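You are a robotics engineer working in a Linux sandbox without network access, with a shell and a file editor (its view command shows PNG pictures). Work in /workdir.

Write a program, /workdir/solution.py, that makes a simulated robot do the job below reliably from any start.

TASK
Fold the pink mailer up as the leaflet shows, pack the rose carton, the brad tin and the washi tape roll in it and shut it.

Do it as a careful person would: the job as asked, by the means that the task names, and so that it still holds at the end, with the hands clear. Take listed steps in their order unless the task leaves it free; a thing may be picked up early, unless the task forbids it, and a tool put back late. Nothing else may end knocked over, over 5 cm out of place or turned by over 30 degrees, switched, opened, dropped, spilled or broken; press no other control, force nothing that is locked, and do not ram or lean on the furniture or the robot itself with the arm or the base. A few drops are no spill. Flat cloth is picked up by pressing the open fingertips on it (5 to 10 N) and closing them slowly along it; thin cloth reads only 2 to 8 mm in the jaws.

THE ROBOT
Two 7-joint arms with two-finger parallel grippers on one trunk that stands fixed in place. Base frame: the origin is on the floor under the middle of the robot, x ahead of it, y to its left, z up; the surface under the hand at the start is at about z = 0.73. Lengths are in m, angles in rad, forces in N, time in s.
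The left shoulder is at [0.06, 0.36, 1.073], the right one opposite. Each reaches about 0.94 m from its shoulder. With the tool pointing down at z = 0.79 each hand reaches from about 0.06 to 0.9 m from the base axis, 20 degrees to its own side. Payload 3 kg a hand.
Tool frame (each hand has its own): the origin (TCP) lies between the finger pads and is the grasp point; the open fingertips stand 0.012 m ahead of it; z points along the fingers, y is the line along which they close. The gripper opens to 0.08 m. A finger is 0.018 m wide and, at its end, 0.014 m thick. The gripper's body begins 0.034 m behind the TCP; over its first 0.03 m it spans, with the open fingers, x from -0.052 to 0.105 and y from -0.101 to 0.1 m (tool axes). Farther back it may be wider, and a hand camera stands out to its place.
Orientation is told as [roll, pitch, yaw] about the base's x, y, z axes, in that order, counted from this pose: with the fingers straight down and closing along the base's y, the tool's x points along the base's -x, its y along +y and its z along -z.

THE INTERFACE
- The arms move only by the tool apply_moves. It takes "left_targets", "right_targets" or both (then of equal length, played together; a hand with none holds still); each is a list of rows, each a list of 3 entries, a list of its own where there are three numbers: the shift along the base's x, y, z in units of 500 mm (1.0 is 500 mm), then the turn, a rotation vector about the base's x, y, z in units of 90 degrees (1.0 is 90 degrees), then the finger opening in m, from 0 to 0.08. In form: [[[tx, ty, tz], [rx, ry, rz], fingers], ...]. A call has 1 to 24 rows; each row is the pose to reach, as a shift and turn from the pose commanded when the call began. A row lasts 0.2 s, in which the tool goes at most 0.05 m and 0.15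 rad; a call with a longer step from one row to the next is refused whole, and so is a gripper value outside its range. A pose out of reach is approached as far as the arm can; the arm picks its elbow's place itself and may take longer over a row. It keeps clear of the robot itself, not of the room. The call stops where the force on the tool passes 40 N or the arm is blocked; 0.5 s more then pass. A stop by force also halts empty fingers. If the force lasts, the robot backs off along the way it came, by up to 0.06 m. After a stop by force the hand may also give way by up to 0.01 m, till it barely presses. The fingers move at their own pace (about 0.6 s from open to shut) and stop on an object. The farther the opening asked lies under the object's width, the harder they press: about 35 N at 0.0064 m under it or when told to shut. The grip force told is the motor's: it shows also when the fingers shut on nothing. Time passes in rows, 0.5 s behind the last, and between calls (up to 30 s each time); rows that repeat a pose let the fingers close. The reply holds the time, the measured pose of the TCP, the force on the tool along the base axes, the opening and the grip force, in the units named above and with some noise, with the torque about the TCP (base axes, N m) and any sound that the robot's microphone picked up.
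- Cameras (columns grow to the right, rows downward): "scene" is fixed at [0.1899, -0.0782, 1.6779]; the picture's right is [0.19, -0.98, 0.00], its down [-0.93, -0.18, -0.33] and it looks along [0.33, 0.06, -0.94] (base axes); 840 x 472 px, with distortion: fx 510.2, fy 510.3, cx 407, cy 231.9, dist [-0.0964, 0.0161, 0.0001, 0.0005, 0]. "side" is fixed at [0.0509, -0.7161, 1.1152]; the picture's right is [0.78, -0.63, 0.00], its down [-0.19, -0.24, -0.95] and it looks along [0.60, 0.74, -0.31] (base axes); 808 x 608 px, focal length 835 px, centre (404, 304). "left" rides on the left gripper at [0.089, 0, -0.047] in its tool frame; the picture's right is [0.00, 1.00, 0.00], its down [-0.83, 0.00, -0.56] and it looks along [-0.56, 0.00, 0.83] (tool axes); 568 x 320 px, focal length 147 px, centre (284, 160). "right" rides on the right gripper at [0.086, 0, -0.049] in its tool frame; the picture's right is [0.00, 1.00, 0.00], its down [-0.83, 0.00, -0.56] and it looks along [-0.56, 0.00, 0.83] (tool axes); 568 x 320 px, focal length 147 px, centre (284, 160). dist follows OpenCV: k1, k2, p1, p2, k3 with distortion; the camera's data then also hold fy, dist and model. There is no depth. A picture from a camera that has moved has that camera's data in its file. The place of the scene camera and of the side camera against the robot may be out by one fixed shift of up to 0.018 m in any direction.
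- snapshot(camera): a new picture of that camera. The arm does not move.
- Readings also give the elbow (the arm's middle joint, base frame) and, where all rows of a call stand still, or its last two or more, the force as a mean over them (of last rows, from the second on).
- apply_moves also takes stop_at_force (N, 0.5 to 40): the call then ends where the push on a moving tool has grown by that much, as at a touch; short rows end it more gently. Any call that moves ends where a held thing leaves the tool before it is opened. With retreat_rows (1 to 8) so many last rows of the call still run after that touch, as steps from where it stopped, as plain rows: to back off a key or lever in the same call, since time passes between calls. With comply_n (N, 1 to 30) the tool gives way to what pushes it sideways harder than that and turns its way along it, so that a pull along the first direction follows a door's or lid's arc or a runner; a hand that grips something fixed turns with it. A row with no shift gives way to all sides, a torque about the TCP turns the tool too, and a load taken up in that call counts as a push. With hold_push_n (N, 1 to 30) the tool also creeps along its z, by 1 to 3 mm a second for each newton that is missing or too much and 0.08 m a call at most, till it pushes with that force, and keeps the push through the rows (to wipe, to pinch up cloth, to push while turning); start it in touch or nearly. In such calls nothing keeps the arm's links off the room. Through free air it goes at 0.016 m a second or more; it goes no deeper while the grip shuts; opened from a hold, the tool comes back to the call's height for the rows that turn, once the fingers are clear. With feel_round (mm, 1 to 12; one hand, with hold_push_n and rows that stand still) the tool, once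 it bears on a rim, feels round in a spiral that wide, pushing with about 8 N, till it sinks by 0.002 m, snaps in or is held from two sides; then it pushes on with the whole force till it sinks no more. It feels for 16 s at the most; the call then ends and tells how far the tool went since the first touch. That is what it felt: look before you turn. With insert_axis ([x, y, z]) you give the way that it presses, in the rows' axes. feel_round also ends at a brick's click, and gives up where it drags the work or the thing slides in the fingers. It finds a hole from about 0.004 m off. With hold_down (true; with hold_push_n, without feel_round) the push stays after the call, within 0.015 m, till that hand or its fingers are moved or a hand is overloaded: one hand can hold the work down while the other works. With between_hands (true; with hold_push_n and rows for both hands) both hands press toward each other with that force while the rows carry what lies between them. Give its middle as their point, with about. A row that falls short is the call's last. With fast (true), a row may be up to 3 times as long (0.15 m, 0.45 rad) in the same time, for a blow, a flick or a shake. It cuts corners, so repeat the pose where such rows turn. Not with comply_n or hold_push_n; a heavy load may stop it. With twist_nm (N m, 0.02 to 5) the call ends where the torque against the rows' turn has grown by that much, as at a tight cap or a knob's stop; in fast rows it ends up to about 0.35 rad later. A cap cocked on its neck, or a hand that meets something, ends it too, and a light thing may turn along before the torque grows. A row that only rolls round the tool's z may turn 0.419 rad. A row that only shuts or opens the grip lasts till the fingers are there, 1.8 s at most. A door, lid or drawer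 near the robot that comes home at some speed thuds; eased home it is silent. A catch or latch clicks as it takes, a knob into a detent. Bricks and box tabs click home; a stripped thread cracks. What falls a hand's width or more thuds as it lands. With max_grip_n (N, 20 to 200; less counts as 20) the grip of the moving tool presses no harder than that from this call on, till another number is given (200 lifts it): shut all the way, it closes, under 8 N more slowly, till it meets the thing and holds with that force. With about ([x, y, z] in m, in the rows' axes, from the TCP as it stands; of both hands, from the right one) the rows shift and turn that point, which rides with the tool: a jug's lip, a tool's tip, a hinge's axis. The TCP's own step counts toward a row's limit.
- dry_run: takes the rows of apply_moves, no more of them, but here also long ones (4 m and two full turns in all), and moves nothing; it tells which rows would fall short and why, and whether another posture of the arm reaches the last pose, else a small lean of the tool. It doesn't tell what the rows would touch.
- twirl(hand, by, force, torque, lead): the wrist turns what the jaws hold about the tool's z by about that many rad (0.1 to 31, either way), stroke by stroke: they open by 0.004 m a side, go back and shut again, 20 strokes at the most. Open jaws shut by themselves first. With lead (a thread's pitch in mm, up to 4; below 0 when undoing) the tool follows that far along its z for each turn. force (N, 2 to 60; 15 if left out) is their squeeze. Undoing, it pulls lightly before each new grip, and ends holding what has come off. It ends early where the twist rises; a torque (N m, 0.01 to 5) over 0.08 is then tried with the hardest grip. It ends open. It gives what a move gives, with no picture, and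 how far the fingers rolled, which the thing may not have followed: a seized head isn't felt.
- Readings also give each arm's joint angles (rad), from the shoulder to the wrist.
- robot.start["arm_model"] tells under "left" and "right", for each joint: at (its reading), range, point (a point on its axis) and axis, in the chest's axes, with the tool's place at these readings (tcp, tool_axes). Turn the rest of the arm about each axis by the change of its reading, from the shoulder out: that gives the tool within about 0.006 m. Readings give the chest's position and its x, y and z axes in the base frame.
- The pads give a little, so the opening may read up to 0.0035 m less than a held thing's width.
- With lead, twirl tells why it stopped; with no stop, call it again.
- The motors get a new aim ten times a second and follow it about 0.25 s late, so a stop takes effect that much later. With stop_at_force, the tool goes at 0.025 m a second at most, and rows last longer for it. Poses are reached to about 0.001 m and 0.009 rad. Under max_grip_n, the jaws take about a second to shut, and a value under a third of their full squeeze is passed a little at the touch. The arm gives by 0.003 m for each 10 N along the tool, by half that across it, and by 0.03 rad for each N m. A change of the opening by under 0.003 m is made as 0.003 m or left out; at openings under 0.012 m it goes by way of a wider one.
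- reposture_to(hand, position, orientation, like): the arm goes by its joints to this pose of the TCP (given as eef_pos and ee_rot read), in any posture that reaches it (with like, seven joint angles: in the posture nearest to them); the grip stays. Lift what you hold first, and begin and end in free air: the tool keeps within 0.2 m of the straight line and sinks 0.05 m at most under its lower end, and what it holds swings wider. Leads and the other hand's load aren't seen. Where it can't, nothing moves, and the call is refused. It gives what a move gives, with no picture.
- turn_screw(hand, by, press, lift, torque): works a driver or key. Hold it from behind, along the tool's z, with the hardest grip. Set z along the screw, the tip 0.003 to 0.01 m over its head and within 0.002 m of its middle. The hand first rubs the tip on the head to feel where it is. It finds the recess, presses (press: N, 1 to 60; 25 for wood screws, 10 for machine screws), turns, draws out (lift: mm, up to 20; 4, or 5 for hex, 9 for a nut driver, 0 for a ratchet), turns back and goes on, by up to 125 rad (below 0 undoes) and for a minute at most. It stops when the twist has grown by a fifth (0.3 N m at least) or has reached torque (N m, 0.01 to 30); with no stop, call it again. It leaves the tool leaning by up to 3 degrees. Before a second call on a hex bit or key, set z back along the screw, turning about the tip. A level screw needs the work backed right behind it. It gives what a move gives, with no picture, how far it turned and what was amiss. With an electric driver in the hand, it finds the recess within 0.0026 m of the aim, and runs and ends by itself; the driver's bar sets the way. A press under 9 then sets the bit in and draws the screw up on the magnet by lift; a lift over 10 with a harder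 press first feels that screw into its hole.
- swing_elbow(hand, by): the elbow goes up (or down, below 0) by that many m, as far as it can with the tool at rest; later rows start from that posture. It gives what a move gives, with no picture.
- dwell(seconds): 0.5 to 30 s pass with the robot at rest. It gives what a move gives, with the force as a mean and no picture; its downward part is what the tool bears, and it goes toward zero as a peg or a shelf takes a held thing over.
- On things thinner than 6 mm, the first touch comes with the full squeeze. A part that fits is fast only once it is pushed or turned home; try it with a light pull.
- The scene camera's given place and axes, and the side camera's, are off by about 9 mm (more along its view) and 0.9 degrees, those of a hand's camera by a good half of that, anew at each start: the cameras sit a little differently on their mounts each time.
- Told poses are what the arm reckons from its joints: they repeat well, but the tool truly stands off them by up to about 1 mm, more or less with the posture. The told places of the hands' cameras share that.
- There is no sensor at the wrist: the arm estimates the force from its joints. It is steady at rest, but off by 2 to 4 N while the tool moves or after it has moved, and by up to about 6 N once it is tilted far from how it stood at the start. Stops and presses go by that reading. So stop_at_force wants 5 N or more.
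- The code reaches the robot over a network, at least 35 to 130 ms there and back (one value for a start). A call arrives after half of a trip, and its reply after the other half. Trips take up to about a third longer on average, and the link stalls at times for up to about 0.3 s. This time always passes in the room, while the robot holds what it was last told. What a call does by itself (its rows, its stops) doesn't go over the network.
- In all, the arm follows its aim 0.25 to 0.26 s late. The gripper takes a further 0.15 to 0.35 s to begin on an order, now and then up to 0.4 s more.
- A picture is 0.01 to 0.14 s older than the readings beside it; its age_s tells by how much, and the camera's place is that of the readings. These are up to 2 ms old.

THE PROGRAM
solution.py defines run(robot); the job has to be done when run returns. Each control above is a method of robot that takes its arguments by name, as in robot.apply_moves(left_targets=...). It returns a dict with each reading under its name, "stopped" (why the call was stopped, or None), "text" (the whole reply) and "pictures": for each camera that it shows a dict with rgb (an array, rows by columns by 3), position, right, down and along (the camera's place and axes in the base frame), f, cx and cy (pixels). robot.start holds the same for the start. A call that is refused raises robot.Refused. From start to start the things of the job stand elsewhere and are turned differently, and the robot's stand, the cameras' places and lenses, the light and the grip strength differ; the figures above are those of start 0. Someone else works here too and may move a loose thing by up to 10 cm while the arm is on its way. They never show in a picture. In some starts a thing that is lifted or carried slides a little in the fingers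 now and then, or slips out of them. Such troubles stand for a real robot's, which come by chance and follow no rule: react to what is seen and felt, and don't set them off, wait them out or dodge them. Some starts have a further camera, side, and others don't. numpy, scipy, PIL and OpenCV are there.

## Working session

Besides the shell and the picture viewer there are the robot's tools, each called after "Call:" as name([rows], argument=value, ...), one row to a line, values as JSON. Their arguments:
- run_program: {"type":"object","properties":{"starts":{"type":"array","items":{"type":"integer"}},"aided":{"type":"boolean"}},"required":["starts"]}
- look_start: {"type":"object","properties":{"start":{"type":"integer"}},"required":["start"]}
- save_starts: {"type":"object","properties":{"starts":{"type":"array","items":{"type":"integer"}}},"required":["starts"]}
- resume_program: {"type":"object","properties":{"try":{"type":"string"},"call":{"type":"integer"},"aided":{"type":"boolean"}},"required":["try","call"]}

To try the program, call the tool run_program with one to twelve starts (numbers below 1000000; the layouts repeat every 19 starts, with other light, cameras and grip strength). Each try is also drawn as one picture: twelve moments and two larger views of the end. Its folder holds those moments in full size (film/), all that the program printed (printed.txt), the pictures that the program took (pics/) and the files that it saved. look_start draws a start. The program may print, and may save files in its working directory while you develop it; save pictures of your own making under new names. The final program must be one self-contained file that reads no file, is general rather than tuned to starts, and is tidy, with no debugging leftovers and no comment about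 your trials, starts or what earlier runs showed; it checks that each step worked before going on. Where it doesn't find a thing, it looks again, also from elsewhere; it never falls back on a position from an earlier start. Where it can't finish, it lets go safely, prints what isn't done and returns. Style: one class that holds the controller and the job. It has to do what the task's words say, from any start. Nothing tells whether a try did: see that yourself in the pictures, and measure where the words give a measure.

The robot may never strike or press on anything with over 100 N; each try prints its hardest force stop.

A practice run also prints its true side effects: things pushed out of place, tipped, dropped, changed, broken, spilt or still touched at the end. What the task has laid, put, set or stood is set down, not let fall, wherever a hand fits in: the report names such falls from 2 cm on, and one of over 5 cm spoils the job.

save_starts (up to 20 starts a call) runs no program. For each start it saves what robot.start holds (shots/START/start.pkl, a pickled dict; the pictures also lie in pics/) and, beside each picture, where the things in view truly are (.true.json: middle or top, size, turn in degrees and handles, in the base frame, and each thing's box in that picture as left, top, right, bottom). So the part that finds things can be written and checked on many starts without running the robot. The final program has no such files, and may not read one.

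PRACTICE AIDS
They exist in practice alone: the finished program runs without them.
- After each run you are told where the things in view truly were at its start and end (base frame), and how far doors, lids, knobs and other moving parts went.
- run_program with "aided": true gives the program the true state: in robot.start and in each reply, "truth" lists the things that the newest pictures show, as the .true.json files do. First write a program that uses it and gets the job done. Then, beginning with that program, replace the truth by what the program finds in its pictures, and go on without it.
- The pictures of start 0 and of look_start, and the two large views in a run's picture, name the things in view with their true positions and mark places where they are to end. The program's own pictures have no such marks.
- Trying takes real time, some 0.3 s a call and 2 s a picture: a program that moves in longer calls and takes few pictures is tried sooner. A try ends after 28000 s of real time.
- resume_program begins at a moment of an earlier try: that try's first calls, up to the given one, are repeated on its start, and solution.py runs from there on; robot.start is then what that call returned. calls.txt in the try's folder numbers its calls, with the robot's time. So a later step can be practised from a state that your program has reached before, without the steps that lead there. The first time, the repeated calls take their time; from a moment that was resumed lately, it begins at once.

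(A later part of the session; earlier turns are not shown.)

```bash
cd /workdir && cat src/3_vision.py src/4_things.py
```

```text
    # ------------------------------------------------------------------ pictures

    def picture(self, camera):
        """A new picture, with its camera's place, colour maps, and a mask of what the hands leave in view."""
        shot = self.robot.snapshot(camera=camera)['pictures'][camera]
        view = {
            'camera': camera, 'rgb': cv2.GaussianBlur(shot['rgb'].astype(np.float32), (0, 0), .7),
            'place': (vec(*shot['position']) - vec(0, 0, TABLE_HEIGHT)) * 1000,
            'axes': np.array([shot['right'], shot['down'], shot['along']], float),
            'focal': vec(shot['f'], shot.get('fy', shot['f'])), 'middle': vec(shot['cx'], shot['cy']) - .5,
            'lens': shot.get('dist'), 'hands': {hand: self.measured(hand) for hand in HANDS},
        }
        view['open'] = self.hand_mask(view)
        rgb = self.balanced(view)
        red, green, blue = np.log(rgb + 8).transpose(2, 0, 1)
        warm, cool = red - green, blue - green
        pink = np.clip((np.minimum(warm, .75 * warm + 2.5 * cool) + .02) / .16, 0, 1) * (cool < .1 + .5 * warm)
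        return {**view, 'rgb': rgb, 'warm': warm, 'cool': cool, 'pink': pink, 'rosy': rgb @ np.float32([1, -2.5, 1.5])}

    def balanced(self, view):
        """A picture without its camera's colour cast, which is learnt from the table in that camera's first one."""
        camera, rgb = view['camera'], view['rgb']
        if camera not in self.gains:
            table, seen, _ = self.from_above(view, 'rgb', (615, -100), (370, 800), 10)
            colour = np.log(table[seen] + 8)
            self.gains[camera] = np.exp(TABLE_TINT - np.median(colour - colour[:, 1:2], 0)).astype(np.float32)
        return np.where(rgb.min(2, keepdims=True) > 240, rgb, (rgb + 8) * self.gains[camera] - 8)

    def camera_pose(self, view, mounts=None):
        correction = (mounts or self.mounts)[view['camera']]
        axes = Rotation.from_rotvec(correction[3:], degrees=True).as_matrix() @ view['axes']
        return view['place'] + correction[:3] @ view['axes'], axes

    def project(self, view, points, mounts=None):
        """The pixels of world points, and their depths."""
        place, axes = self.camera_pose(view, mounts)
        local = (points - place) @ axes.T
        flat = local[..., :2] / np.maximum(local[..., 2:], 1)
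        if view['lens'] is not None:
            k1, k2, _, _, k3 = view['lens']
            square = np.minimum((flat ** 2).sum(-1, keepdims=True), 1.5)
            flat = flat * (1 + k1 * square + k2 * square ** 2 + k3 * square ** 3)
        return view['middle'] + view['focal'] * flat, local[..., 2]

    @staticmethod
    def sample(image, pixels):
        pixels = np.clip(pixels, -1e4, 1e4).astype(np.float32)
        return cv2.remap(image, pixels[..., 0], pixels[..., 1], cv2.INTER_LINEAR)

    def hand_mask(self, view):
        mask = np.ones(view['rgb'].shape[:2], np.float32)
        for hand, (place, axes, opening) in view['hands'].items():
            blocks = [((-34, -105, -100), (34, 105, -31))]
            for sign in (-1, 1):
                blocks += [((-12, sign * (opening / 2 - 3), -12), (12, sign * (opening / 2 + 20), 15)),
                           ((-14, sign * (opening / 2 - 3), -34), (14, sign * (opening / 2 + 30), -8))]
            if hand != view['camera']:
                blocks += [((-58, -55, -330), (55, 55, -56)), ((30, -22, -92), (115, 22, -36))]
            for low, high in blocks:
                points = np.stack(np.meshgrid(*np.linspace(low, high, 5).T), -1).reshape(-1, 3)
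                pixels, depth = self.project(view, points @ axes.T + place)
                if (depth > 15).sum() > 2:
                    cv2.fillConvexPoly(mask, cv2.convexHull(pixels[depth > 15].astype(np.int32)), 0)
        return mask

    def from_above(self, view, key, middle, size, cell, height=0.):
        """One of a picture's maps on a level plane (rows along y, columns along x), and where it is seen."""
        xs, ys = (middle[i] + cell * np.arange(-int(size[i] / 2 / cell), int(size[i] / 2 / cell) + 1) for i in (0, 1))
        grid = np.dstack([*np.meshgrid(xs, ys), np.full((len(ys), len(xs)), height)])
        pixels, depth = self.project(view, grid)
        return self.sample(view[key], pixels), (self.sample(view['open'], pixels) > .99) & (depth > 20), grid

    def vantage(self, hand, middle, apart=125, height=200, turn=0):
        """A pose from which a hand's camera looks in at a place from that hand's side."""
        sign = 1 if hand == 'left' else -1
        heading = rz(sign * (90 + turn))
        place = vec(middle[0], middle[1] + sign * apart, height) + heading @ vec(50, 0, 0)
        return place, heading @ ry(13) @ rz(180) @ DOWN, 80

    # ------------------------------------------------------------------ the mailer's model in pictures

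    @staticmethod
    def sample_pattern():
        """A map of the flat blank by panel number, and points along the panels' rims with their outward normals."""
        pattern, rim = np.zeros((600, 600), np.uint8), []
        for number, (_, _, _, outline) in enumerate(PANELS.values()):
            corners = np.array(outline, float)
            cv2.fillPoly(pattern, [np.round(corners + 300).astype(np.int32)], number + 1)
            way = np.sign(cv2.contourArea(corners.astype(np.float32), True))
            for start, end in zip(corners, np.roll(corners, -1, 0)):
                length = np.linalg.norm(end - start)
                normal, count = way * vec(end[1] - start[1], start[0] - end[0]) / length, int(length / 5) + 1
                rim += [(number, *(start + (end - start) * (i + .5) / count), *normal) for i in range(count)]
        rim = np.array(rim)
        numbers = rim[:, 0].astype(int)
        beyond = np.round(rim[:, 1:3] + 1.4 * rim[:, 3:5] + 300).astype(int)
        names = list(PANELS)
        joined = [other > 0 and (PANELS[names[own]][0] == names[other - 1] or PANELS[names[other - 1]][0] == names[own])
                  for own, other in zip(numbers, pattern[beyond[:, 1], beyond[:, 0]])]
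        return pattern, {'panel': numbers, 'point': np.c_[rim[:, 1:3], np.full(len(rim), CARD / 2)],
                         'normal': np.c_[rim[:, 3:5], np.zeros(len(rim))], 'crease': np.array(joined)}

    @staticmethod
    def placed_panels(box, folds):
        frames, heading = panel_frames(folds).values(), rz(box[2])
        return (np.array([heading @ axes for axes, _ in frames]),
                np.array([heading @ shift for _, shift in frames]) + vec(box[0], box[1], 0))

    def silhouette(self, view, panels, shrink=1):
        numbers = self.rim['panel']
        points = np.einsum('nij,nj->ni', panels[0][numbers], self.rim['point']) + panels[1][numbers]
        pixels, depth = self.project(view, points)
        pixels = (np.clip((pixels + .5) / shrink - .5, -2000, 2000) * 8).astype(np.int32)
        mask = np.zeros([size // shrink for size in view['pink'].shape], np.uint8)
        for number in range(len(PANELS)):
            outline = pixels[(numbers == number) & (depth > 10)]
            if len(outline) > 2:
                cv2.fillPoly(mask, [outline], 1, shift=3)
        return mask

    def search_shape(self, views, loose, stray):
        """Bring the model's silhouette over the pink of the pictures, by trying shifts and fold angles."""
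        votes = [cv2.resize((2 * view['pink'] - 1) * view['open'], None, fx=.5, fy=.5, interpolation=cv2.INTER_AREA)
                 for view in views]
        expected = dict(self.folds)

        def score(box, folds):
            panels = self.placed_panels(box, folds)
            cover = sum(vote[self.silhouette(view, panels, 2) > 0].sum() for view, vote in zip(views, votes))
            return cover - sum(.6 * abs(folds[name] - expected[name]) for name in loose)

        if stray > 32:
            shifts = [vec(x, y, turn) for x in range(-120, 121, 24) for y in range(-120, 121, 24)
                      for turn in range(-45, 46, 15)]
            self.box = self.box + max(shifts, key=lambda shift: score(self.box + shift, self.folds))
        best = score(self.box, self.folds)
        for size in [size for size in (32, 16, 8, 4, 2) if size <= stray] or [0]:
            for _ in range(8 if size else 0):
                trials = [self.box + sign * size * step for step in np.diag([1, 1, .4]) for sign in (-1, 1)]
                scores = [score(box, self.folds) for box in trials]
                if max(scores) <= best:
                    break
                best, self.box = max(scores), trials[int(np.argmax(scores))]
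            if size == 8 and 'back' in loose and 'lid' in loose:
                shapes = [{**self.folds, 'back': a, 'lid': b} for a in range(0, 91, 9) for b in range(-54, 91, 9)]
                self.folds = max([self.folds] + shapes, key=lambda folds: score(self.box, folds))
                best = score(self.box, self.folds)
            for name in loose if size <= 8 else ():
                angles = self.folds[name] + vec(-7, -3, 3, 7)
                if size in (8, 0) or size == stray:
                    angles = np.r_[angles, np.arange(-60 if name == 'lid' else 0, 116, 8)]
                for angle in angles:
                    trial = score(self.box, {**self.folds, name: angle})
                    if trial > best:
                        best, self.folds[name] = trial, angle

    def visible_rim(self, view, panels):
        """The rim points at which a picture should change from pink to something else."""
        numbers, eye = self.rim['panel'], self.camera_pose(view)[0]
        eyes = np.einsum('nji,nj->ni', panels[0], eye - panels[1])
        sight = eyes[numbers] - self.rim['point']
        sight /= np.linalg.norm(sight, axis=1, keepdims=True)
        facing = np.sign(sight[:, 2:]) * vec(0, 0, 1)
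        toward = (sight * self.rim['normal']).sum(1, keepdims=True)
        round_fold = self.rim['normal'] * np.abs(sight[:, 2:]) - facing * toward
        round_fold /= np.linalg.norm(round_fold, axis=1, keepdims=True) + 1e-9
        local = self.rim['point'] + CARD / 2 * np.where(self.rim['crease'][:, None], round_fold, facing)

        def placed(points):
            return np.einsum('nij,nj->ni', panels[0][numbers], points) + panels[1][numbers]

        points = placed(local)
        pixels, depth = self.project(view, points)
        tangent = self.project(view, placed(local + np.cross(vec(0, 0, 1), self.rim['normal'])))[0] - pixels
        outward = self.project(view, placed(local + self.rim['normal']))[0] - pixels
        normal = tangent[:, ::-1] * (1, -1) / (np.linalg.norm(tangent, axis=1, keepdims=True) + 1e-9)
        normal *= np.sign((normal * outward).sum(1, keepdims=True))
        seen = (depth > 25) & (np.abs(sight[:, 2]) > .12)
        for offset in (-4, 4):
            seen &= self.sample(view['open'], (pixels + offset * normal)[None])[0] > .99
        for number, (axes, shift, own_eye) in enumerate(zip(*panels, eyes)):
            ray = (points - shift) @ axes - own_eye
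            share = (CARD / 2 - own_eye[2]) / np.where(np.abs(ray[:, 2]) < 1e-6, 1e-6, ray[:, 2])
            cells = np.clip(own_eye[:2] + share[:, None] * ray[:, :2] + 300.5, 0, 599).astype(int)
            seen &= ~((numbers != number) & (share > 0) & ((1 - share) * depth > 2.5)
                      & (self.pattern[cells[:, 1], cells[:, 0]] == number + 1))
        mask = self.silhouette(view, panels)
        outline = self.sample(mask, (pixels + 3 * normal)[None])[0] == 0
        cut_face = ~self.rim['crease'] & (toward[:, 0] * CARD * view['focal'][0] > 1.2 * depth)
        keep = np.flatnonzero(seen & (outline | cut_face))
        return {'index': keep, 'local': local[keep], 'pixel': pixels[keep], 'normal': normal[keep],
                'weight': np.where(outline[keep], 1, .4)}

    def match_rim(self, view, panels, reach):
        """The visible rim points, each with the nearby place where the pink of the picture ends."""
        rim = self.visible_rim(view, panels)
        if not len(rim['index']):
            return None
        steps = np.arange(-reach - 2, reach + 2.1, .5)
        lines = rim['pixel'][:, None] + steps[:, None] * rim['normal'][:, None]
        along = rim['normal'][:, None, ::-1] * (1, -1)
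        pink, rosy = (np.mean([self.sample(view[key], lines + i * along) for i in (-1, 0, 1)], 0)
                      for key in ('pink', 'rosy'))
        drop = pink[:, :-8] - np.minimum(pink[:, 8:], pink[:, 6:-2])
        slope = rosy[:, 2:-6] - rosy[:, 6:-2]
        merit = np.clip(drop - .3, 0, .5) * np.clip(slope, 0, None) * np.exp(-.5 * (steps[4:-4] / reach) ** 2)
        best, each = np.clip(merit.argmax(1), 1, merit.shape[1] - 2), np.arange(len(merit))
        before, peak, after = (slope[each, best + i] for i in (-1, 0, 1))
        fine = np.clip((after - before) / np.maximum(2 * (2 * peak - before - after), 1e-3), -1.5, 1.5)
        rim['found'] = rim['pixel'] + (steps[4:-4][best] + .5 * fine - GLOW)[:, None] * rim['normal']
        rim['matched'] = merit[each, best] > .5
        return rim

    def fit_model(self, views, slack, cameras=(), reaches=(8, 5, 3, 2, 2)):
        """Fit the mailer's place, the folds named in slack and these cameras' mounts to the edges in pictures.

        Tells what share of the model's outline the hands' cameras found."""
        names = list(slack)

        def unpack(values):
            mounts = dict(zip(cameras, values[3 + len(names):].reshape(-1, 6)))
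            return values[:3], {**self.folds, **dict(zip(names, values[3:]))}, {**self.mounts, **mounts}

        def misses(values):
            box, folds, mounts = unpack(values)
            axes, shifts = self.placed_panels(box, folds)
            parts = []
            for view, rim in matches:
                numbers = self.rim['panel'][rim['index']]
                points = np.einsum('nij,nj->ni', axes[numbers], rim['local']) + shifts[numbers]
                parts.append(((self.project(view, points, mounts)[0] - rim['found']) * rim['normal']).sum(1))
            return np.concatenate(parts)

        values = np.concatenate([self.box, [self.folds[name] for name in names], *(self.mounts[c] for c in cameras)])
        prior = np.r_[values[:3 + len(names)], np.zeros(6 * len(cameras))]
        spread = np.r_[5, 5, 3, list(slack.values()), [6, 6, 6, .7, .7, .7] * len(cameras)]
        for reach in reaches:
            panels = self.placed_panels(self.box, self.folds)
            matches = [(view, rim) for view in views for rim in [self.match_rim(view, panels, reach)] if rim]
            if not matches:
                return 0.
            weight, matched = (np.concatenate([rim[key] for _, rim in matches]) for key in ('weight', 'matched'))
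            near = np.concatenate([np.full(len(rim['index']), view['camera'] in HANDS) for view, rim in matches])
            miss = misses(values)
            jacobian = np.array([(misses(values + .05 * unit) - miss) / .05 for unit in np.eye(len(values))]).T
            change = np.zeros(len(values))
            for cut in reach * vec(1.5, 1, .8, .7):
                trust = np.where(near, .5, 1) * weight * matched
                trust *= np.clip(1 - ((miss + jacobian @ change) / cut) ** 2, 0, 1) ** 2
                change = -np.linalg.solve((jacobian.T * trust) @ jacobian + np.diag(spread ** -2.),
                                          (jacobian.T * trust) @ miss + (values - prior) / spread ** 2)
            values = values + change
            self.box, self.folds, self.mounts = unpack(values)
        return (weight * near) @ (matched & (np.abs(miss + jacobian @ change) < 1.2)) / max(weight @ near, 1)

    def look(self, *loose, stray=8):
        """Measure the mailer with all cameras. The folds named may be far from what is expected.

        The search goes by the hands' cameras, and for the wings, which these see face on, by the scene camera too."""
        views = [self.picture(camera) for camera in CAMERAS]
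        searched = views if set(WINGS) & set(loose) else views[:2]
        box, folds, fits = self.box, self.folds, []
        for reach in (stray, 32, 120):
            self.box, self.folds = box.copy(), dict(folds)
            self.search_shape(searched, loose, reach)
            fits.append((self.fit_model(views, self.slack(loose)) - .05 * len(fits), self.box, self.folds))
            if fits[-1][0] > .68:
                break
        match, self.box, self.folds = max(fits, key=lambda fit: fit[0])
        if match < (.3 if self.holder else .43):
            self.box, self.folds = box, folds
            raise RuntimeError('the mailer is not seen as expected')

    def slack(self, loose):
        """How far each fold may be off: little while it is still flat or is locked in the box."""
        return {name: 10 if name in loose else 1 if self.fixed(name) or abs(angle) < 3 else 4
                for name, angle in self.folds.items()}

    def fixed(self, name):
        """Whether a latched side holds this fold square."""
        return any(name in ('front', 'back') or name.startswith(SIDES[side]) and 'wing' not in name
                   for side in self.locked)

    def note_latch(self, side):
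        self.locked.add(side)
        self.folds.update({name: 90 for name in self.folds if self.fixed(name)}, front=89, back=88)

    # ------------------------------------------------------------------ finding the blank and the free table

    def footprint(self, yaw, cell):
        half = int(290 / cell)
        mask = np.zeros((2 * half + 1, 2 * half + 1), np.float32)
        for _, _, _, outline in PANELS.values():
            corners = np.array(outline) @ rz(yaw)[:2, :2].T / cell + half
            cv2.fillPoly(mask, [np.round(corners).astype(np.int32)], 1)
        return mask

    def match_blank(self, views):
        """The place of the flat blank in these pictures, or None."""
        layers = [self.from_above(view, 'pink', (550, -50), (900, 1400), 8, CARD) for view in views]
        pink, grid = np.max([layer * seen for layer, seen, _ in layers], 0), layers[0][2]
        best, box = .55, None
        for yaw in range(-270, 90, 5):
            shape = self.footprint(yaw, 8)
            kernel = (2 * shape - cv2.dilate(shape, np.ones((7, 7)))) / shape.sum()
            _, score, _, (column, row) = cv2.minMaxLoc(cv2.filter2D(pink, -1, kernel, borderType=cv2.BORDER_CONSTANT))
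            if score > best:
                best, box = score, vec(*grid[row, column, :2], yaw)
        return box

    def find_blank(self):
        """Find the flat blank, and learn from pictures of it how the hands' cameras truly sit."""
        self.move({hand: [(vec(480, -300 * side, 300), DOWN, 80)] for side, hand in SIDES.items()})
        for middle in ((470, -130), (430, -250), (500, 0), (470, -130)):
            for hand in HANDS:
                self.swing_to(hand, self.vantage(hand, middle, 170, 300), 40)
            views = [self.picture(camera) for camera in CAMERAS]
            self.box = self.match_blank(views)
            if self.box is None:
                continue
            middle = self.world((vec(0, 45, 0), DOWN, 0))[0]
            middle[0] = np.clip(middle[0], 450, 540)
            for turn in (65, 0, -65):
                self.move({hand: [self.vantage(hand, middle, 130, 220, turn)] for hand in HANDS})
                views += [self.picture(hand) for hand in HANDS]
            self.mounts = {camera: np.zeros(6) for camera in CAMERAS}
            self.search_shape(views[3:], (), 16)
            if self.fit_model(views, {}, CAMERAS, (12, 8, 8, 5, 3, 2, 2)) > .75:
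                self.map_table(views)
                return
        raise RuntimeError('the flat mailer was not found')

    def map_table(self, views):
        """Mark what is not bare table, by the vote of several pictures, and find the board with the things on it."""
        against, total, green = 0, 0, 0
        for view in views:
            warm, seen, grid = self.from_above(view, 'warm', (550, -100), (800, 1500), 5)
            cool, light = (self.from_above(view, key, (550, -100), (800, 1500), 5)[0] for key in ('cool', 'rgb'))
            local = np.clip((grid - vec(*self.box[:2], 0)) @ rz(self.box[2]) + 300, 0, 599).astype(int)
            blank, around = (cv2.dilate(self.pattern, np.ones((size, size)))[local[..., 1], local[..., 0]] > 0
                             for size in (25, 70))
            table, light = around & ~blank & seen, light.sum(2)
            if table.sum() < 100:
                continue
            warm, cool = warm - np.median(warm[table]), cool - np.median(cool[table])
            other = (np.hypot(warm, cool) > .16) | (light < .35 * np.median(light[table]))
            against, total, green = against + (other & seen & ~blank), total + seen, green + (seen & (warm < -.2))
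        self.obstacles = cv2.medianBlur((against > .55 * total).astype(np.uint8), 3), grid
        count, _, stats, middles = cv2.connectedComponentsWithStats((green > .5 * total).astype(np.uint8))
        if count > 1:
            self.board = grid[0, 0, :2] + 5 * middles[1 + stats[1:, cv2.CC_STAT_AREA].argmax()]

    def free_spot(self, wish, near, far, left, right, nearest=440):
        """The place closest to the wish that has so much bare table before, behind, left and right of it."""
        blocked, grid = self.obstacles
        kernel = np.ones(((left + right) // 5 + 1, (near + far) // 5 + 1), np.float32)
        crowding = cv2.filter2D(blocked.astype(np.float32), -1, kernel, anchor=(near // 5, right // 5))
        offset = grid[..., :2] - wish
        cost = 4 * crowding + np.hypot(2 * offset[..., 0], offset[..., 1]) + 30 * np.maximum(offset[..., 0], 0)
        cost[(np.abs(grid[..., 1] - self.box[1]) > 300) | (grid[..., 0] < nearest)] = np.inf
        return grid[np.unravel_index(cost.argmin(), cost.shape)][:2]

    # ------------------------------------------------------------------ finding the three things

    def thing_scores(self, view, middle, size, height):
        """For each thing and heading, a map of how well its top fits the picture on a level plane."""
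        rgb, seen, grid = self.from_above(view, 'rgb', middle, (size, size), CELL, height)
        colour = np.log(rgb + 8)
        warm, cool = colour[..., 0] - colour[..., 1], colour[..., 2] - colour[..., 1]
        slopes = [cv2.Sobel(cv2.GaussianBlur(colour, (0, 0), .7), -1, *order) / 8 for order in ((1, 0), (0, 1))]
        inside = cv2.erode(seen.astype(np.uint8), np.ones((5, 5)))
        x, y = np.meshgrid(*[CELL * np.arange(-25, 26)] * 2)
        radius, bearing = np.hypot(x, y), np.degrees(np.arctan2(y, x))

        def edges(heading):
            across, along = (np.linalg.norm(slopes[0] * cos(angle) + slopes[1] * sin(angle), axis=2)
                             for angle in (heading, heading + 90))
            return inside * across / (across + along + .05)

        def mean_under(image, shape):
            return cv2.filter2D(image.astype(np.float32), -1, (shape / shape.sum()).astype(np.float32),
                                borderType=cv2.BORDER_CONSTANT)

        def all_of(parts):
            return np.exp(np.mean(np.log(np.clip(parts, .02, None)), 0))

        def line(distance):
            return np.exp(-.5 * distance ** 2)

        ring = all_of([mean_under(edges(heading), line(radius - 22) * (np.abs(wrap(bearing - heading)) < 15))
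                       for heading in range(0, 360, 30)])
        purple = seen & (warm + cool > .2) & (np.minimum(warm, cool) > .02)
        pale = seen & (warm + cool < .2) & (np.abs(warm) < .17) & (cool > -.3)
        scores = {'washi tape roll': [(0, ring * mean_under(purple, line(radius - 19.5)))], 'rose carton': [],
                  'brad tin': [(0, ring * mean_under(pale, np.abs(radius - 18) < 1.5))]}
        for yaw in range(0, 180, 5):
            along, across = x * cos(yaw) + y * sin(yaw), y * cos(yaw) - x * sin(yaw)
            pairs = (edges(yaw), along, 27, across, 10), (edges(yaw + 90), across, 20, along, 13)
            outline = [mean_under(image, line(out - way * reach) * (np.abs(beside - part * length) < .9 * length))
                       for image, out, reach, beside, length in pairs for way in (-1, 1) for part in (-1, 1)]
            border = (np.abs(along) < 24) & (np.abs(across) < 17) & ((np.abs(along) > 20) | (np.abs(across) > 13))
            scores['rose carton'].append((yaw, all_of(outline) * mean_under(pale, border)))
        return scores, grid

    def spot_things(self, middle, size):
        """Note the place, heading and footing of each thing that the left hand's camera shows around a place.

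        The room that the hand will need there is marked as taken."""
        view, top = self.picture('left'), 20.5
        scores, grid = self.thing_scores(view, middle, size, CARD + top)
        green = self.from_above(view, 'warm', middle, (size, size), CELL, BOARD)[0] < -.12
        eye, free = self.camera_pose(view)[0], np.ones(green.shape)
        boxed = np.linalg.norm(grid[..., :2] - self.box[:2], axis=2) < 80
        for name, least in (('washi tape roll', .5), ('rose carton', .5), ('brad tin', .42)):
            allowed = free * boxed if name in self.packed else free
            yaw, score = max(scores[name], key=lambda pair: (pair[1] * allowed).max())
            score = score * allowed
            if score.max() > least:
                distance = np.linalg.norm(grid - grid[np.unravel_index(score.argmax(), score.shape)], axis=2)
                peak = np.clip(score - .85 * score.max(), 0, None) * (distance < 4)
                place = np.tensordot(peak, grid, 2) / peak.sum()
                floor = CARD if self.inside(place) else BOARD * (green[np.abs(distance - 34) < 4].mean() > .3)
                place = eye + (place - eye) * (eye[2] - floor - top) / (eye[2] - place[2])
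                self.things[name] = vec(*place[:2], yaw, floor)
                free = free * (distance > 34)
                if not self.inside(place):
                    blocked, table = self.obstacles
                    blocked[np.all(np.abs(table[..., :2] - place[:2] + (45, 0)) < (75, 25), 2)] = 1
```

```bash
cd /workdir && cat -n src/5_fold.py | cut -c4-
```

```text
  1	    # ------------------------------------------------------------------ moves that several steps share
  2	
  3	    def stand_back(self, *hands):
  4	        """Take free hands up and out to where their cameras see the whole mailer."""
  5	        low = {hand: self.aim[hand] for hand in hands if self.aim[hand][0][2] < 160}
  6	        if low:
  7	            self.move({hand: [shifted(pose, x=max(380 - pose[0][0], 0), z=165 - pose[0][2])]
  8	                       for hand, pose in low.items()}, leeway=100)
  9	        for hand in hands:
 10	            self.swing_to(hand, self.vantage(hand, (max(self.box[0], 400), self.box[1])), 40)
 11	
 12	    def pin_down(self, hand, pose, newtons, side=1):
 13	        """Set the fingertips down at a pose and press."""
 14	        self.anchor, unloaded = hand, self.force(hand)[2]
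 15	        self.go(hand, settling(pose, newtons / 10), side, step=30)
 16	        if not self.press_down(hand, unloaded + newtons, 10):
 17	            raise RuntimeError('the fingertips found nothing to press on')
 18	
 19	    def feel_table(self, poses):
 20	        """Touch down at world poses beside the blank. Tells for each hand how much higher than reckoned it lands."""
 21	        self.move({hand: settling(pose, 1.2) for hand, pose in poses.items()}, step=30)
 22	        heights = {hand: self.measured(hand)[0][2] - pose[0][2] for hand, pose in poses.items()}
 23	        if max(heights.values()) > 2.4:
 24	            raise RuntimeError('a fingertip came down on something')
 25	        return {hand: max(height, .2) for hand, height in heights.items()}
 26	
 27	    def meet_edge(self, hand, pose, way):
 28	        """Creep along the table against the card's edge, expected at a pose, and correct the box's place by it."""
 29	        way = rz(self.box[2]) @ way
 30	        goal = self.world(pose)
 31	        self.move({hand: [shifted(goal, *(-distance * way)) for distance in (7, 5, 4)]}, step=2)
 32	        if not self.creep(hand, .5 * way, 5 - self.force(hand) @ way, 24):
 33	            raise RuntimeError('the finger did not meet the edge of the card')
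 34	        self.box[:2] += (self.aim[hand][0] - goal[0])[:2]
 35	
 36	    def let_up(self, hand):
 37	        if self.pressing == hand:
 38	            self.pressing = None
 39	            self.relax(hand)
 40	        self.lift(hand, 18, step=4)
 41	
 42	    def pinch(self, hand, pose, side=1):
 43	        """Close the jaws on card in steps, and make sure that it is between them."""
 44	        self.go(hand, jaws(pose, *np.arange(pose[2] - 13, 5, -13), 0, 0, 0), side)
 45	        if not 1.5 < self.measured(hand)[2] < 6:
 46	            raise RuntimeError('the jaws did not close on the card')
 47	
 48	    @staticmethod
 49	    def front_grip(angle, opening=0):
 50	        """The grip near the front wall's end that leaves the box's right side free."""
 51	        return on_panel('front', {'front': angle}, (-55, -94.5, CARD / 2)), rx(90 - angle) @ ry(-28) @ DOWN, opening
 52	
 53	    def move_holder(self, poses, **options):
 54	        self.move({SIDES[-self.holder]: [self.world(pose, self.holder, self.grip_box) for pose in poses]}, **options)
 55	
 56	    def lean_front(self, angle):
 57	        self.move_holder([self.front_grip(a) for a in sweep(self.grip_angle, angle, 4)])
 58	        self.folds['front'] = self.grip_angle = angle
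 59	
 60	    def hold_front(self, side):
 61	        """Take the front wall with the hand that does not work on this side."""
 62	        hand = SIDES[-side]
 63	        if self.holder == side and self.measured(hand)[2] > 1.5:
 64	            return
 65	        if self.holder:
 66	            self.stand_back(self.release_front())
 67	        above = drawn_back(self.front_grip(min(self.folds['front'], 77), 40), 70)
 68	        self.swing_to(hand, self.world(shifted(above, z=20), side), 55)
 69	        self.look('front')
 70	        entry, grip = self.front_grip(min(self.folds['front'], 78), 40), self.front_grip(self.folds['front'], 40)
 71	        self.go(hand, [drawn_back(entry, 70), entry, grip], side, step=25)
 72	        self.pinch(hand, grip, side)
 73	        self.holder, self.anchor, self.grip_box, self.grip_angle = side, hand, self.box.copy(), self.folds['front']
 74	
 75	    def release_front(self):
 76	        """Let go of the front wall where it will rest, and tell which hand is free now."""
 77	        if not self.locked:
 78	            self.lean_front(80)
 79	        grip = self.front_grip(self.grip_angle, 30)
 80	        self.move_holder([grip] * 3 + [shifted(grip, y=-15, z=55), (vec(-130, -30, 190), DOWN, 30)], step=30)
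 81	        hand, self.holder = SIDES[-self.holder], None
 82	        return hand
 83	
 84	    def carry(self, spot, yaw=-90):
 85	        """Slide the mailer by its front wall to a spot, the free hand keeping it in view.
 86	
 87	        Its left flap swings out wide in a turn, so it goes to the left only once it is turned."""
 88	        start, held, grip = self.box.copy(), self.grip_box.copy(), self.front_grip(self.grip_angle)
 89	        hand, worker = SIDES[-self.holder], SIDES[self.holder]
 90	        way = vec(*(spot - start[:2]), wrap(yaw - start[2]))
 91	        if np.abs(way).max() > 4:
 92	            paths, turning = {hand: [], worker: []}, vec(way[0], min(way[1], 0), way[2])
 93	            shares = sweep(0, 1, 1 / max(np.hypot(*turning[:2]) / 25, abs(way[2]) / 5, 1))
 94	            for shift in [share * turning for share in shares] + [way]:
 95	                self.box = start + shift
 96	                self.grip_box = self.box + rz(shift[2]) @ (held - start)
 97	                paths[hand].append(self.world(grip, self.holder, self.grip_box))
 98	                paths[worker].append(self.vantage(worker, self.box))
 99	            self.move(paths, step=25)
100	        self.move_holder([shifted(grip, z=-3)], step=2)
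101	        self.look()
102	        if self.measured(hand)[2] < 1.5:
103	            raise RuntimeError('the front wall slipped out of the jaws')
104	
105	    def put_back(self, spot, side):
106	        """Bring the mailer to a spot and heading, and leave it free there."""
107	        self.things = {}
108	        self.hold_front(side)
109	        self.carry(spot[:2], spot[2])
110	        self.stand_back(self.release_front())
111	
112	    def present(self, side, angle, room):
113	        """Hold the mailer, its front wall at this angle, where a hand has so much room beside this side."""
114	        self.hold_front(side)
115	        self.lean_front(angle)
116	        other = 215 if self.folds[f'{SIDES[-side]} outer'] < 30 else 200
117	        left, right = (other, room) if side > 0 else (room, other)
118	        self.carry(self.free_spot((495, -60), 75, 110, left, right, nearest=490))
119	
120	    # ------------------------------------------------------------------ folding
121	
122	    def blank_spot(self, wall):
123	        """Where the blank has room for raising this wall: for both walls, if the table has such a place."""
124	        left, right = (190, 270) if wall == 'front' else (130, 375)
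125	        spot = self.free_spot(self.free_spot((485, -60), 95, 230, 190, 375), 95, 230, left, right)
126	        return vec(*spot, self.box[2] + wrap(-150 - self.box[2]) - 30)
127	
128	    def lies_at(self, spot, *within):
129	        return bool(np.all(np.abs(self.box - spot) < within))
130	
131	    def turn_blank(self):
132	        """Set a fingertip of each hand in a corner of the blank and slide it round, till its lid lies to the right."""
133	        def in_corner(side, gap, height, share=0):
134	            point = 134 + gap, ends[side] * (63 + gap), table[hands[side]] + height
135	            return self.world(touching(point, rz(180) @ DOWN, (0, 0, 12), 0), side, self.box + share * (goal - self.box))
136	
137	        def drive(*stops, **options):
138	            self.move({hand: [in_corner(side, *stop) for stop in stops] for side, hand in hands.items()}, **options)
139	
140	        way = self.blank_spot('front') - self.box
141	        way /= np.ceil(max(abs(way[2]), 1) / 80)
142	        goal = self.box + way
143	        halfway = goal[2] - way[2] / 2
144	        hands = {side: SIDES[side if sin(halfway) < 0 else -side] for side in SIDES}
145	        ends = {side: -np.sign((way @ rz(halfway))[1] + side * 134 * np.radians(way[2])) for side in SIDES}
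146	        table = dict.fromkeys(HANDS, 0)
147	        self.stand_back(*HANDS)
148	        drive((9, 75), leeway=60)
149	        self.look()
150	        table = self.feel_table({hand: in_corner(side, 9, 0) for side, hand in hands.items()})
151	        drive((9, 1.3), (4, 1.3), *[(1.5, 1.3, share) for share in [0] + sweep(0, 1, .05)], step=9, turn_step=4)
152	        drive((5, 5, 1), (7, 30, 1), step=20)
153	        self.box = goal
154	        self.stand_back(*HANDS)
155	        self.look(stray=32)
156	
157	    def raise_front(self):
158	        """Lift the front wall's edge by friction, get a finger behind it and bend it well past upright."""
159	        def by_edge(out, up):
160	            return touching((45, -51.5 - out, up), rx(-1) @ rz(180) @ DOWN, (0, -29, 12), 30)
161	
162	        def by_face(out, up, tilt=0):
163	            return touching((35, -51.5 - out, up), rx(tilt) @ rz(90) @ DOWN, (-9, 0, 12), 30)
164	
165	        def pushing(angle):
166	            tilt = interp(angle, (25, 60, 90, 140), (0, 15, 22, 22))
167	            return by_face(*chain_end([52.5], [angle], tilt, interp(angle, (15, 65, 140), (9, 10, 7))), tilt)
168	
169	        def hold():
170	            return touching((-15, 29, CARD), rx(-17) @ rz(-90) @ DOWN, (8, 0, 11.5), 80)
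171	
172	        self.swing_to('left', self.world(by_edge(90, 130)), 35)
173	        self.swing_to('right', self.world(shifted(hold(), y=30, z=120)))
174	        self.look('front')
175	        self.pin_down('right', hold(), 20)
176	        if self.folds['front'] < 12:
177	            self.go('left', [by_edge(70, 120)])
178	            low = self.feel_table({'left': self.world(by_edge(59, 0))})['left'] + .3
179	            self.meet_edge('left', by_edge(51, low), vec(0, 1, 0))
180	            arc = [by_edge(*chain_end([interp(a, (5, 20), (51, 50))], [a], 0)) for a in sweep(0, 52, 3)]
181	            self.go('left', arc + [by_edge(48, 47), by_edge(70, 50)])
182	        self.go('left', [by_face(75, 50), by_face(62, 20)])
183	        self.go('left', [by_face(58, 5), pushing(15)], step=4)
184	        self.go('left', [pushing(angle) for angle in sweep(15, 153, 4) + [153] * 3 + sweep(153, 60, 8)] + [by_face(50, 130)])
185	        self.let_up('right')
186	        self.folds.update({'front': 77, 'left front ear': -10, 'right front ear': -10})
187	        self.stand_back(*HANDS)
188	        self.look('front')
189	
190	    def prop_lid(self):
191	        """Lift the lid's far end by friction, then push it on till the back wall stays a little up."""
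192	        def by_edge(out, up):
193	            return touching((20, 51.5 + out, up), DOWN, (0, -14, 12), 0)
194	
195	        def by_face(out, up, tilt=0):
196	            return touching((20, 51.5 + out, max(up, 2.5 + 18 * sin(tilt))), rx(-tilt) @ rz(-90) @ DOWN, (-9, 0, 12), 20)
197	
198	        def propping(angle):
199	            bend = interp(angle - self.folds['back'], (0, 20, 70), (0, 14, 38))
200	            shape = angle, self.folds['lid'] + bend, self.folds['tuck'] + bend / 4
201	            tilt = interp(chain_end(LID_CHAIN, shape)[1], (16, 34, 60), (0, 20, 28))
202	            return by_face(*chain_end(LID_CHAIN, shape, tilt, 25), tilt)
203	
204	        def measure(*loose):
205	            self.swing_to('right', self.vantage('right', self.world((vec(0, 70, 0), DOWN, 0))[0]))
206	            self.look(*loose)
207	
208	        def end_is_down():
209	            return on_panel('tuck', self.folds, (0, 250, 0))[2] < 9
210	
211	        if end_is_down():
212	            self.swing_to('right', self.world(by_edge(205, 170)))
213	            low = self.feel_table({'right': self.world(by_edge(205, 0))})['right'] + .3
214	            self.meet_edge('right', by_edge(196.6, low), vec(0, -1, 0))
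215	            self.go('right', [by_edge(*chain_end(LID_CHAIN, (a, 1.15 * a, .35 * a), 0, 0, interp(a, (10, 22), (2, 5))))
216	                              for a in sweep(0, 12, 1) + sweep(12, 22, 2) + sweep(22, 5, 3)])
217	            self.go('right', [by_edge(215, 35), by_edge(215, 150)], step=20)
218	            felt, self.folds['lid'] = self.box.copy(), 12
219	            measure('lid')
220	            if end_is_down():
221	                raise RuntimeError('the end of the lid did not come up')
222	            if self.lies_at(felt, 7, 7, 3):
223	                self.box = felt
224	        first = self.folds['back']
225	        self.swing_to('right', self.world(shifted(propping(first), y=25, z=120)))
226	        self.go('right', [shifted(propping(first), y=14, z=20)], step=30)
227	        self.go('right', [shifted(propping(first), y=12), propping(first)], step=4)
228	        self.go('right', [propping(angle) for angle in sweep(first, first + 12, 1) + sweep(first + 12, 65, 1.5)])
229	        self.go('right', [by_face(40, 182, 28), by_face(110, 190, 28)], step=30)
230	        self.folds.update(back=31, lid=18)
231	        measure('back', 'lid')
232	
233	    def raise_back(self):
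234	        """Prop the lid up, take it by a wing and bend the back wall well past upright."""
235	        def by_wing(back, lid, opening=0, taut=0):
236	            axes, shift = panel_frames({'back': back, 'lid': lid})['lid']
237	            return axes @ vec(-93, 170 + taut, CARD / 2) + shift, axes @ rz(35) @ rx(90) @ rz(180), opening
238	
239	        def hauling(angle):
240	            trailing = interp(angle, (back, max(back + 1, 70), 90, 145), (lid + 3, min(lid, 10), -10, -100))
241	            return by_wing(angle, trailing, 0, interp(angle, (45, 65, 100, 125), (0, 3.5, 3.5, 0)))
242	
243	        def wing_is_low():
244	            return by_wing(self.folds['back'], self.folds['lid'])[0][2] < 65
245	
246	        hold = touching((25, -27, CARD), rx(17) @ rz(90) @ DOWN, (8, 0, 11.5), 80)
247	        if not self.lies_at(self.blank_spot('back'), 35, 20, 20):
248	            self.put_back(self.blank_spot('back'), 1)
249	        self.swing_to('left', self.world(shifted(hold, y=-30, z=130)))
250	        self.look()
251	        self.pin_down('left', hold, 19)
252	        for _ in range(2):
253	            if wing_is_low():
254	                self.prop_lid()
255	        if wing_is_low():
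256	            raise RuntimeError('the lid did not stay up')
257	        back, lid = self.folds['back'], self.folds['lid']
258	        self.swing_to('right', self.world(shifted(drawn_back(by_wing(back, lid + 8, 80), 90), z=20)))
259	        self.go('right', [drawn_back(by_wing(back, lid + 5, 80), 50), by_wing(back, lid + 3, 80)], step=20)
260	        self.pinch('right', by_wing(back, lid + 3, 80))
261	        self.go('right', [hauling(a) for a in sweep(back, 145, 3) + [145] * 2]
262	                + [by_wing(145, a) for a in sweep(-100, -70, 6)])
263	        self.let_up('left')
264	        self.go('left', [shifted(hold, y=-10, z=45), shifted(hold, y=-130, z=110)])
265	        self.go('right', [by_wing(a, -70) for a in sweep(145, 164, 3) + [164] * 3])
266	        self.go('right', [by_wing(a, interp(a, (83, 164), (-40, -70))) for a in sweep(164, 83, 5)])
267	        self.go('right', jaws(by_wing(83, -40), 50, 50, 50) + [drawn_back(by_wing(83, -40, 50), 90)])
268	        self.folds.update({'back': 79, 'lid': -46, 'left back ear': -14, 'right back ear': -14})
269	        self.lift('right', 50)
270	        self.stand_back(*HANDS)
271	        self.look('back', 'lid')
272	
273	    def fold_ears(self, side):
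274	        """Sweep this side's two ears in, well past square."""
275	        def bearing(axes, normal, half, reach):
276	            facing = np.clip(4 * normal @ axes, -1, 1)
277	            return 9 * facing[0], half + reach * facing[1], 12
278	
279	        def at_back(angle, gap=0):
280	            wall = interp(angle, (-20, 20, 90, 160), (self.folds['back'], 87, 86, 84))
281	            frame, shift = panel_frames({'back': wall, 'right back ear': angle})['right back ear']
282	            spot = vec(interp(angle, (0, 60), (116, 114)), interp(angle, (45, 110), (77.5, 70)), -gap)
283	            opening = interp(angle, (15, 45, 90), (60, 36, 24))
284	            axes = (ry(interp(angle, (45, 110), (0, 12))) @ rz(interp(angle, (15, 75, 135), (0, -75, -85)))
285	                    @ ry(interp(angle, (0, 30, 75, 110, 150), (30, 28, 12, 10, 16))) @ rz(180) @ DOWN)
286	            return touching(frame @ spot + shift, axes, bearing(axes, frame[:, 2], -opening / 2 - 7, 7), opening)
287	
288	        def at_front(angle, gap=0):
289	            frame, shift = panel_frames({'front': 88, 'right front ear': angle})['right front ear']
290	            axes = ry(interp(angle, (90, 160), (15, 22))) @ rz(100) @ DOWN
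291	            return touching(frame @ vec(113, -77.5, -gap) + shift, axes, bearing(axes, frame[:, 2], 0, 14), 0)
292	
293	        hand = SIDES[side]
294	        self.present(side, 88, 290)
295	        behind = at_back(-20, 12)
296	        self.swing_to(hand, self.world(shifted(behind, x=50, z=100), side), 40)
297	        self.go(hand, [shifted(behind, x=50, z=21), behind, at_back(-20)], side, step=15)
298	        self.go(hand, [at_back(angle) for angle in sweep(-20, 170, 6) + [170] * 3 + sweep(170, 75, 10)], side)
299	        self.go(hand, [shifted(at_back(75, 6), z=70), shifted(at_front(-20, 6), z=70), at_front(-20, 6)], side, step=25)
300	        self.go(hand, [at_front(angle) for angle in sweep(-20, 171, 6) + [171] * 3 + sweep(171, 75, 10)], side)
301	        self.folds.update({f'{hand} front ear': 86, f'{hand} back ear': 86, 'back': 88 if self.locked else 76})
302	        self.swept.add(side)
303	        self.stand_back(hand)
304	        self.look(f'{hand} front ear', f'{hand} back ear', 'back')
305	
306	    def raise_side(self, side):
307	        """Tip the mailer a little, slip a slanting pad under this side and push its outer wall upright."""
308	        def ramp(x, z):
309	            return touching((x, -20, z), ry(42) @ rz(90) @ DOWN, (0, -40, 12), 80)
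310	
311	        def pushing(angle):
312	            out, up = chain_end(SIDE_CHAIN, (angle, interp(angle, (7, 35), (8, 22)), 0), 42, interp(angle, (20, 50), (10, 16)))
313	            return ramp(83.2 + out, up)
314	
315	        hand = SIDES[side]
316	        self.present(side, 88, 285 if side < 0 else 345)
317	        self.swing_to(hand, self.world(ramp(215, 110), side), 35)
318	        grip, pivot = self.front_grip(88), vec(-83.2, 0, 0)
319	        self.move_holder([(pivot + ry(-7) @ (grip[0] - pivot), ry(-7) @ grip[1], 0)], turn_step=1.7)
320	        self.go(hand, [ramp(212, 40)], side, step=30)
321	        self.go(hand, [ramp(208, 18), ramp(185, 18)], side, step=8)
322	        self.move_holder([grip, shifted(grip, z=-4)], step=3, turn_step=1.7)
323	        self.go(hand, [pushing(angle) for angle in sweep(7, 91, 4) + [80, 65, 50, 40]], side)
324	        self.go(hand, [shifted(pushing(40), x=50), shifted(pushing(40), x=105, z=10)], side)
325	        self.move_holder([grip])
326	        self.folds[f'{hand} outer'] = 44
327	        self.swept.discard(side)
328	        self.stand_back(hand)
329	        self.look(f'{hand} outer', f'{hand} top')
330	
331	    def square_walls(self, side):
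332	        """Press the fingertips on the corners of the far ears and draw both walls upright by them."""
333	        def corner(angle):
334	            return 51.5 + 51 * cos(angle) - 22 * sin(angle), CARD / 2 + 51 * sin(angle) + 22 * cos(angle)
335	
336	        def drawing(share, down):
337	            front, back = (corner(interp(share, (0, .65), (min(self.folds[name], 84), 90))) for name in ('front', 'back'))
338	            point = interp(share, (0, .25), (-81, -78)), (back[0] - front[0]) / 2, (front[1] + back[1]) / 2 - down
339	            return touching(point, ry(-20) @ DOWN, (0, 0, 12), min(80, front[0] + back[0] - 7) - max(0, share - .65) * 36)
340	
341	        hand = self.release_front()
342	        self.swing_to(hand, self.world(drawing(0, -80), side))
343	        self.look('front', 'back', stray=0)
344	        self.pin_down(hand, drawing(0, 0), 18, side)
345	        down = self.world(drawing(0, 0), side)[0][2] - self.aim[hand][0][2]
346	        self.go(hand, [drawing(share, down) for share in sweep(0, 1, .07)], side)
347	        self.bear_down(hand, self.measured(hand)[2] + 7.5)
348	
349	    def roll_side_in(self, side):
350	        """Roll this side's inner wall over the ears, between the two fingers, till its tab sits in the floor."""
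351	        def straddling(x, z, tilt, opening, reach=0):
352	            return touching((x, -15, z), ry(tilt) @ rz(90) @ DOWN, (0, opening / 2 + reach, 12), opening)
353	
354	        def lifting(angle, gap=0):
355	            bend, tilt = interp(angle, (25, 45, 80, 90), (10, 14, 50, 82)), interp(angle, (25, 60), (22, 36))
356	            out, up = chain_end(SIDE_CHAIN, (angle, .75 * bend, .25 * bend), tilt, 10)
357	            return straddling(83.2 + out + gap, up, tilt, interp(angle, (25, 60), (20, 52)), 14)
358	
359	        def tucking(heading):
360	            clearing = np.degrees(np.arccos(np.clip(
361	                (54 * cos(270 - heading) + 1.5 * sin(270 - heading) - 51.6) / 6.8, -1, 1)))
362	            top = min(interp(heading, (180, 228), (66, 98)), clearing)
363	            out, up = chain_end((53, 6.8, 39), (90, top, heading - 90 - top))
364	            tilt = interp(heading, (180, 215, 248), (36, 18, 0))
365	            return straddling(83.2 + out, up, tilt, (1.5 - out) / cos(tilt))
366	
367	        def seat():
368	            """Squeeze the tab up to its slot, then press with the palm. Jaws that kept gripping would bear the push."""
369	            self.move({hand: jaws(self.aim[hand], 5.5, 5.5, 5.5, 9.5, 9.5, 9.5)})
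370	            for _ in range(20):
371	                push = self.force(hand)[2] - unloaded
372	                if push > (14 if self.clicked else 17):
373	                    break
374	                self.lift(hand, -2 if push < 8 else -1)
375	
376	        hand, first = SIDES[side], not self.locked
377	        again = self.folds[f'{hand} top'] + self.folds[f'{hand} inner'] > 60
378	        self.present(side, 88, 285 if side < 0 else 345)
379	        if again:
380	            if first:
381	                self.square_walls(side)
382	            self.swing_to(hand, self.world(shifted(tucking(176), x=60, z=100), side), 35)
383	            self.go(hand, [shifted(tucking(176), x=x, z=z) for x, z in ((55, 10), (30, 10), (10, 6))], side, step=15)
384	        else:
385	            self.swing_to(hand, self.world(shifted(lifting(30, 20), z=60), side), 35)
386	            self.go(hand, [lifting(30, 20)] + [lifting(angle) for angle in [30] + sweep(30, 90, 4.5)], side)
387	        self.go(hand, [tucking(heading) for heading in (176, 178, 180, 180)], side, step=10)
388	        if first and not again:
389	            self.folds.update({f'{hand} outer': 91, f'{hand} top': 68, f'{hand} inner': 20,
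390	                               f'{hand} front ear': 95, f'{hand} back ear': 95})
391	            self.square_walls(side)
392	        unloaded, self.clicked = self.force(hand)[2], False
393	        self.folds.update({f'{hand} outer': 50, f'{hand} top': 52, f'{hand} inner': 45})
394	        self.go(hand, [tucking(heading) for heading in sweep(180, 248, 4) + sweep(248, 270, 2) + [270] * 2], side)
395	        seat()
396	        for _ in range(2):
397	            if not self.clicked:
398	                self.go(hand, [tucking(270)], side, step=3)
399	                if first:
400	                    self.bear_down(self.pressing, self.aim[self.pressing][2] + 3.2)
401	                seat()
402	        self.lift(hand, 9, step=3)
403	        self.move({hand: jaws(self.aim[hand], 22, 30, 30 if self.clicked else 55)})
404	        self.lift(hand, 60, step=20)
405	        if first:
406	            self.let_up(SIDES[-side])
407	            self.stand_back(SIDES[-side])
408	        else:
409	            self.move_holder([self.front_grip(self.grip_angle)])
410	        if not self.clicked:
411	            raise RuntimeError('the tab did not click home')
412	        self.note_latch(side)
413	        self.stand_back(hand)
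414	        self.look('lid')
```

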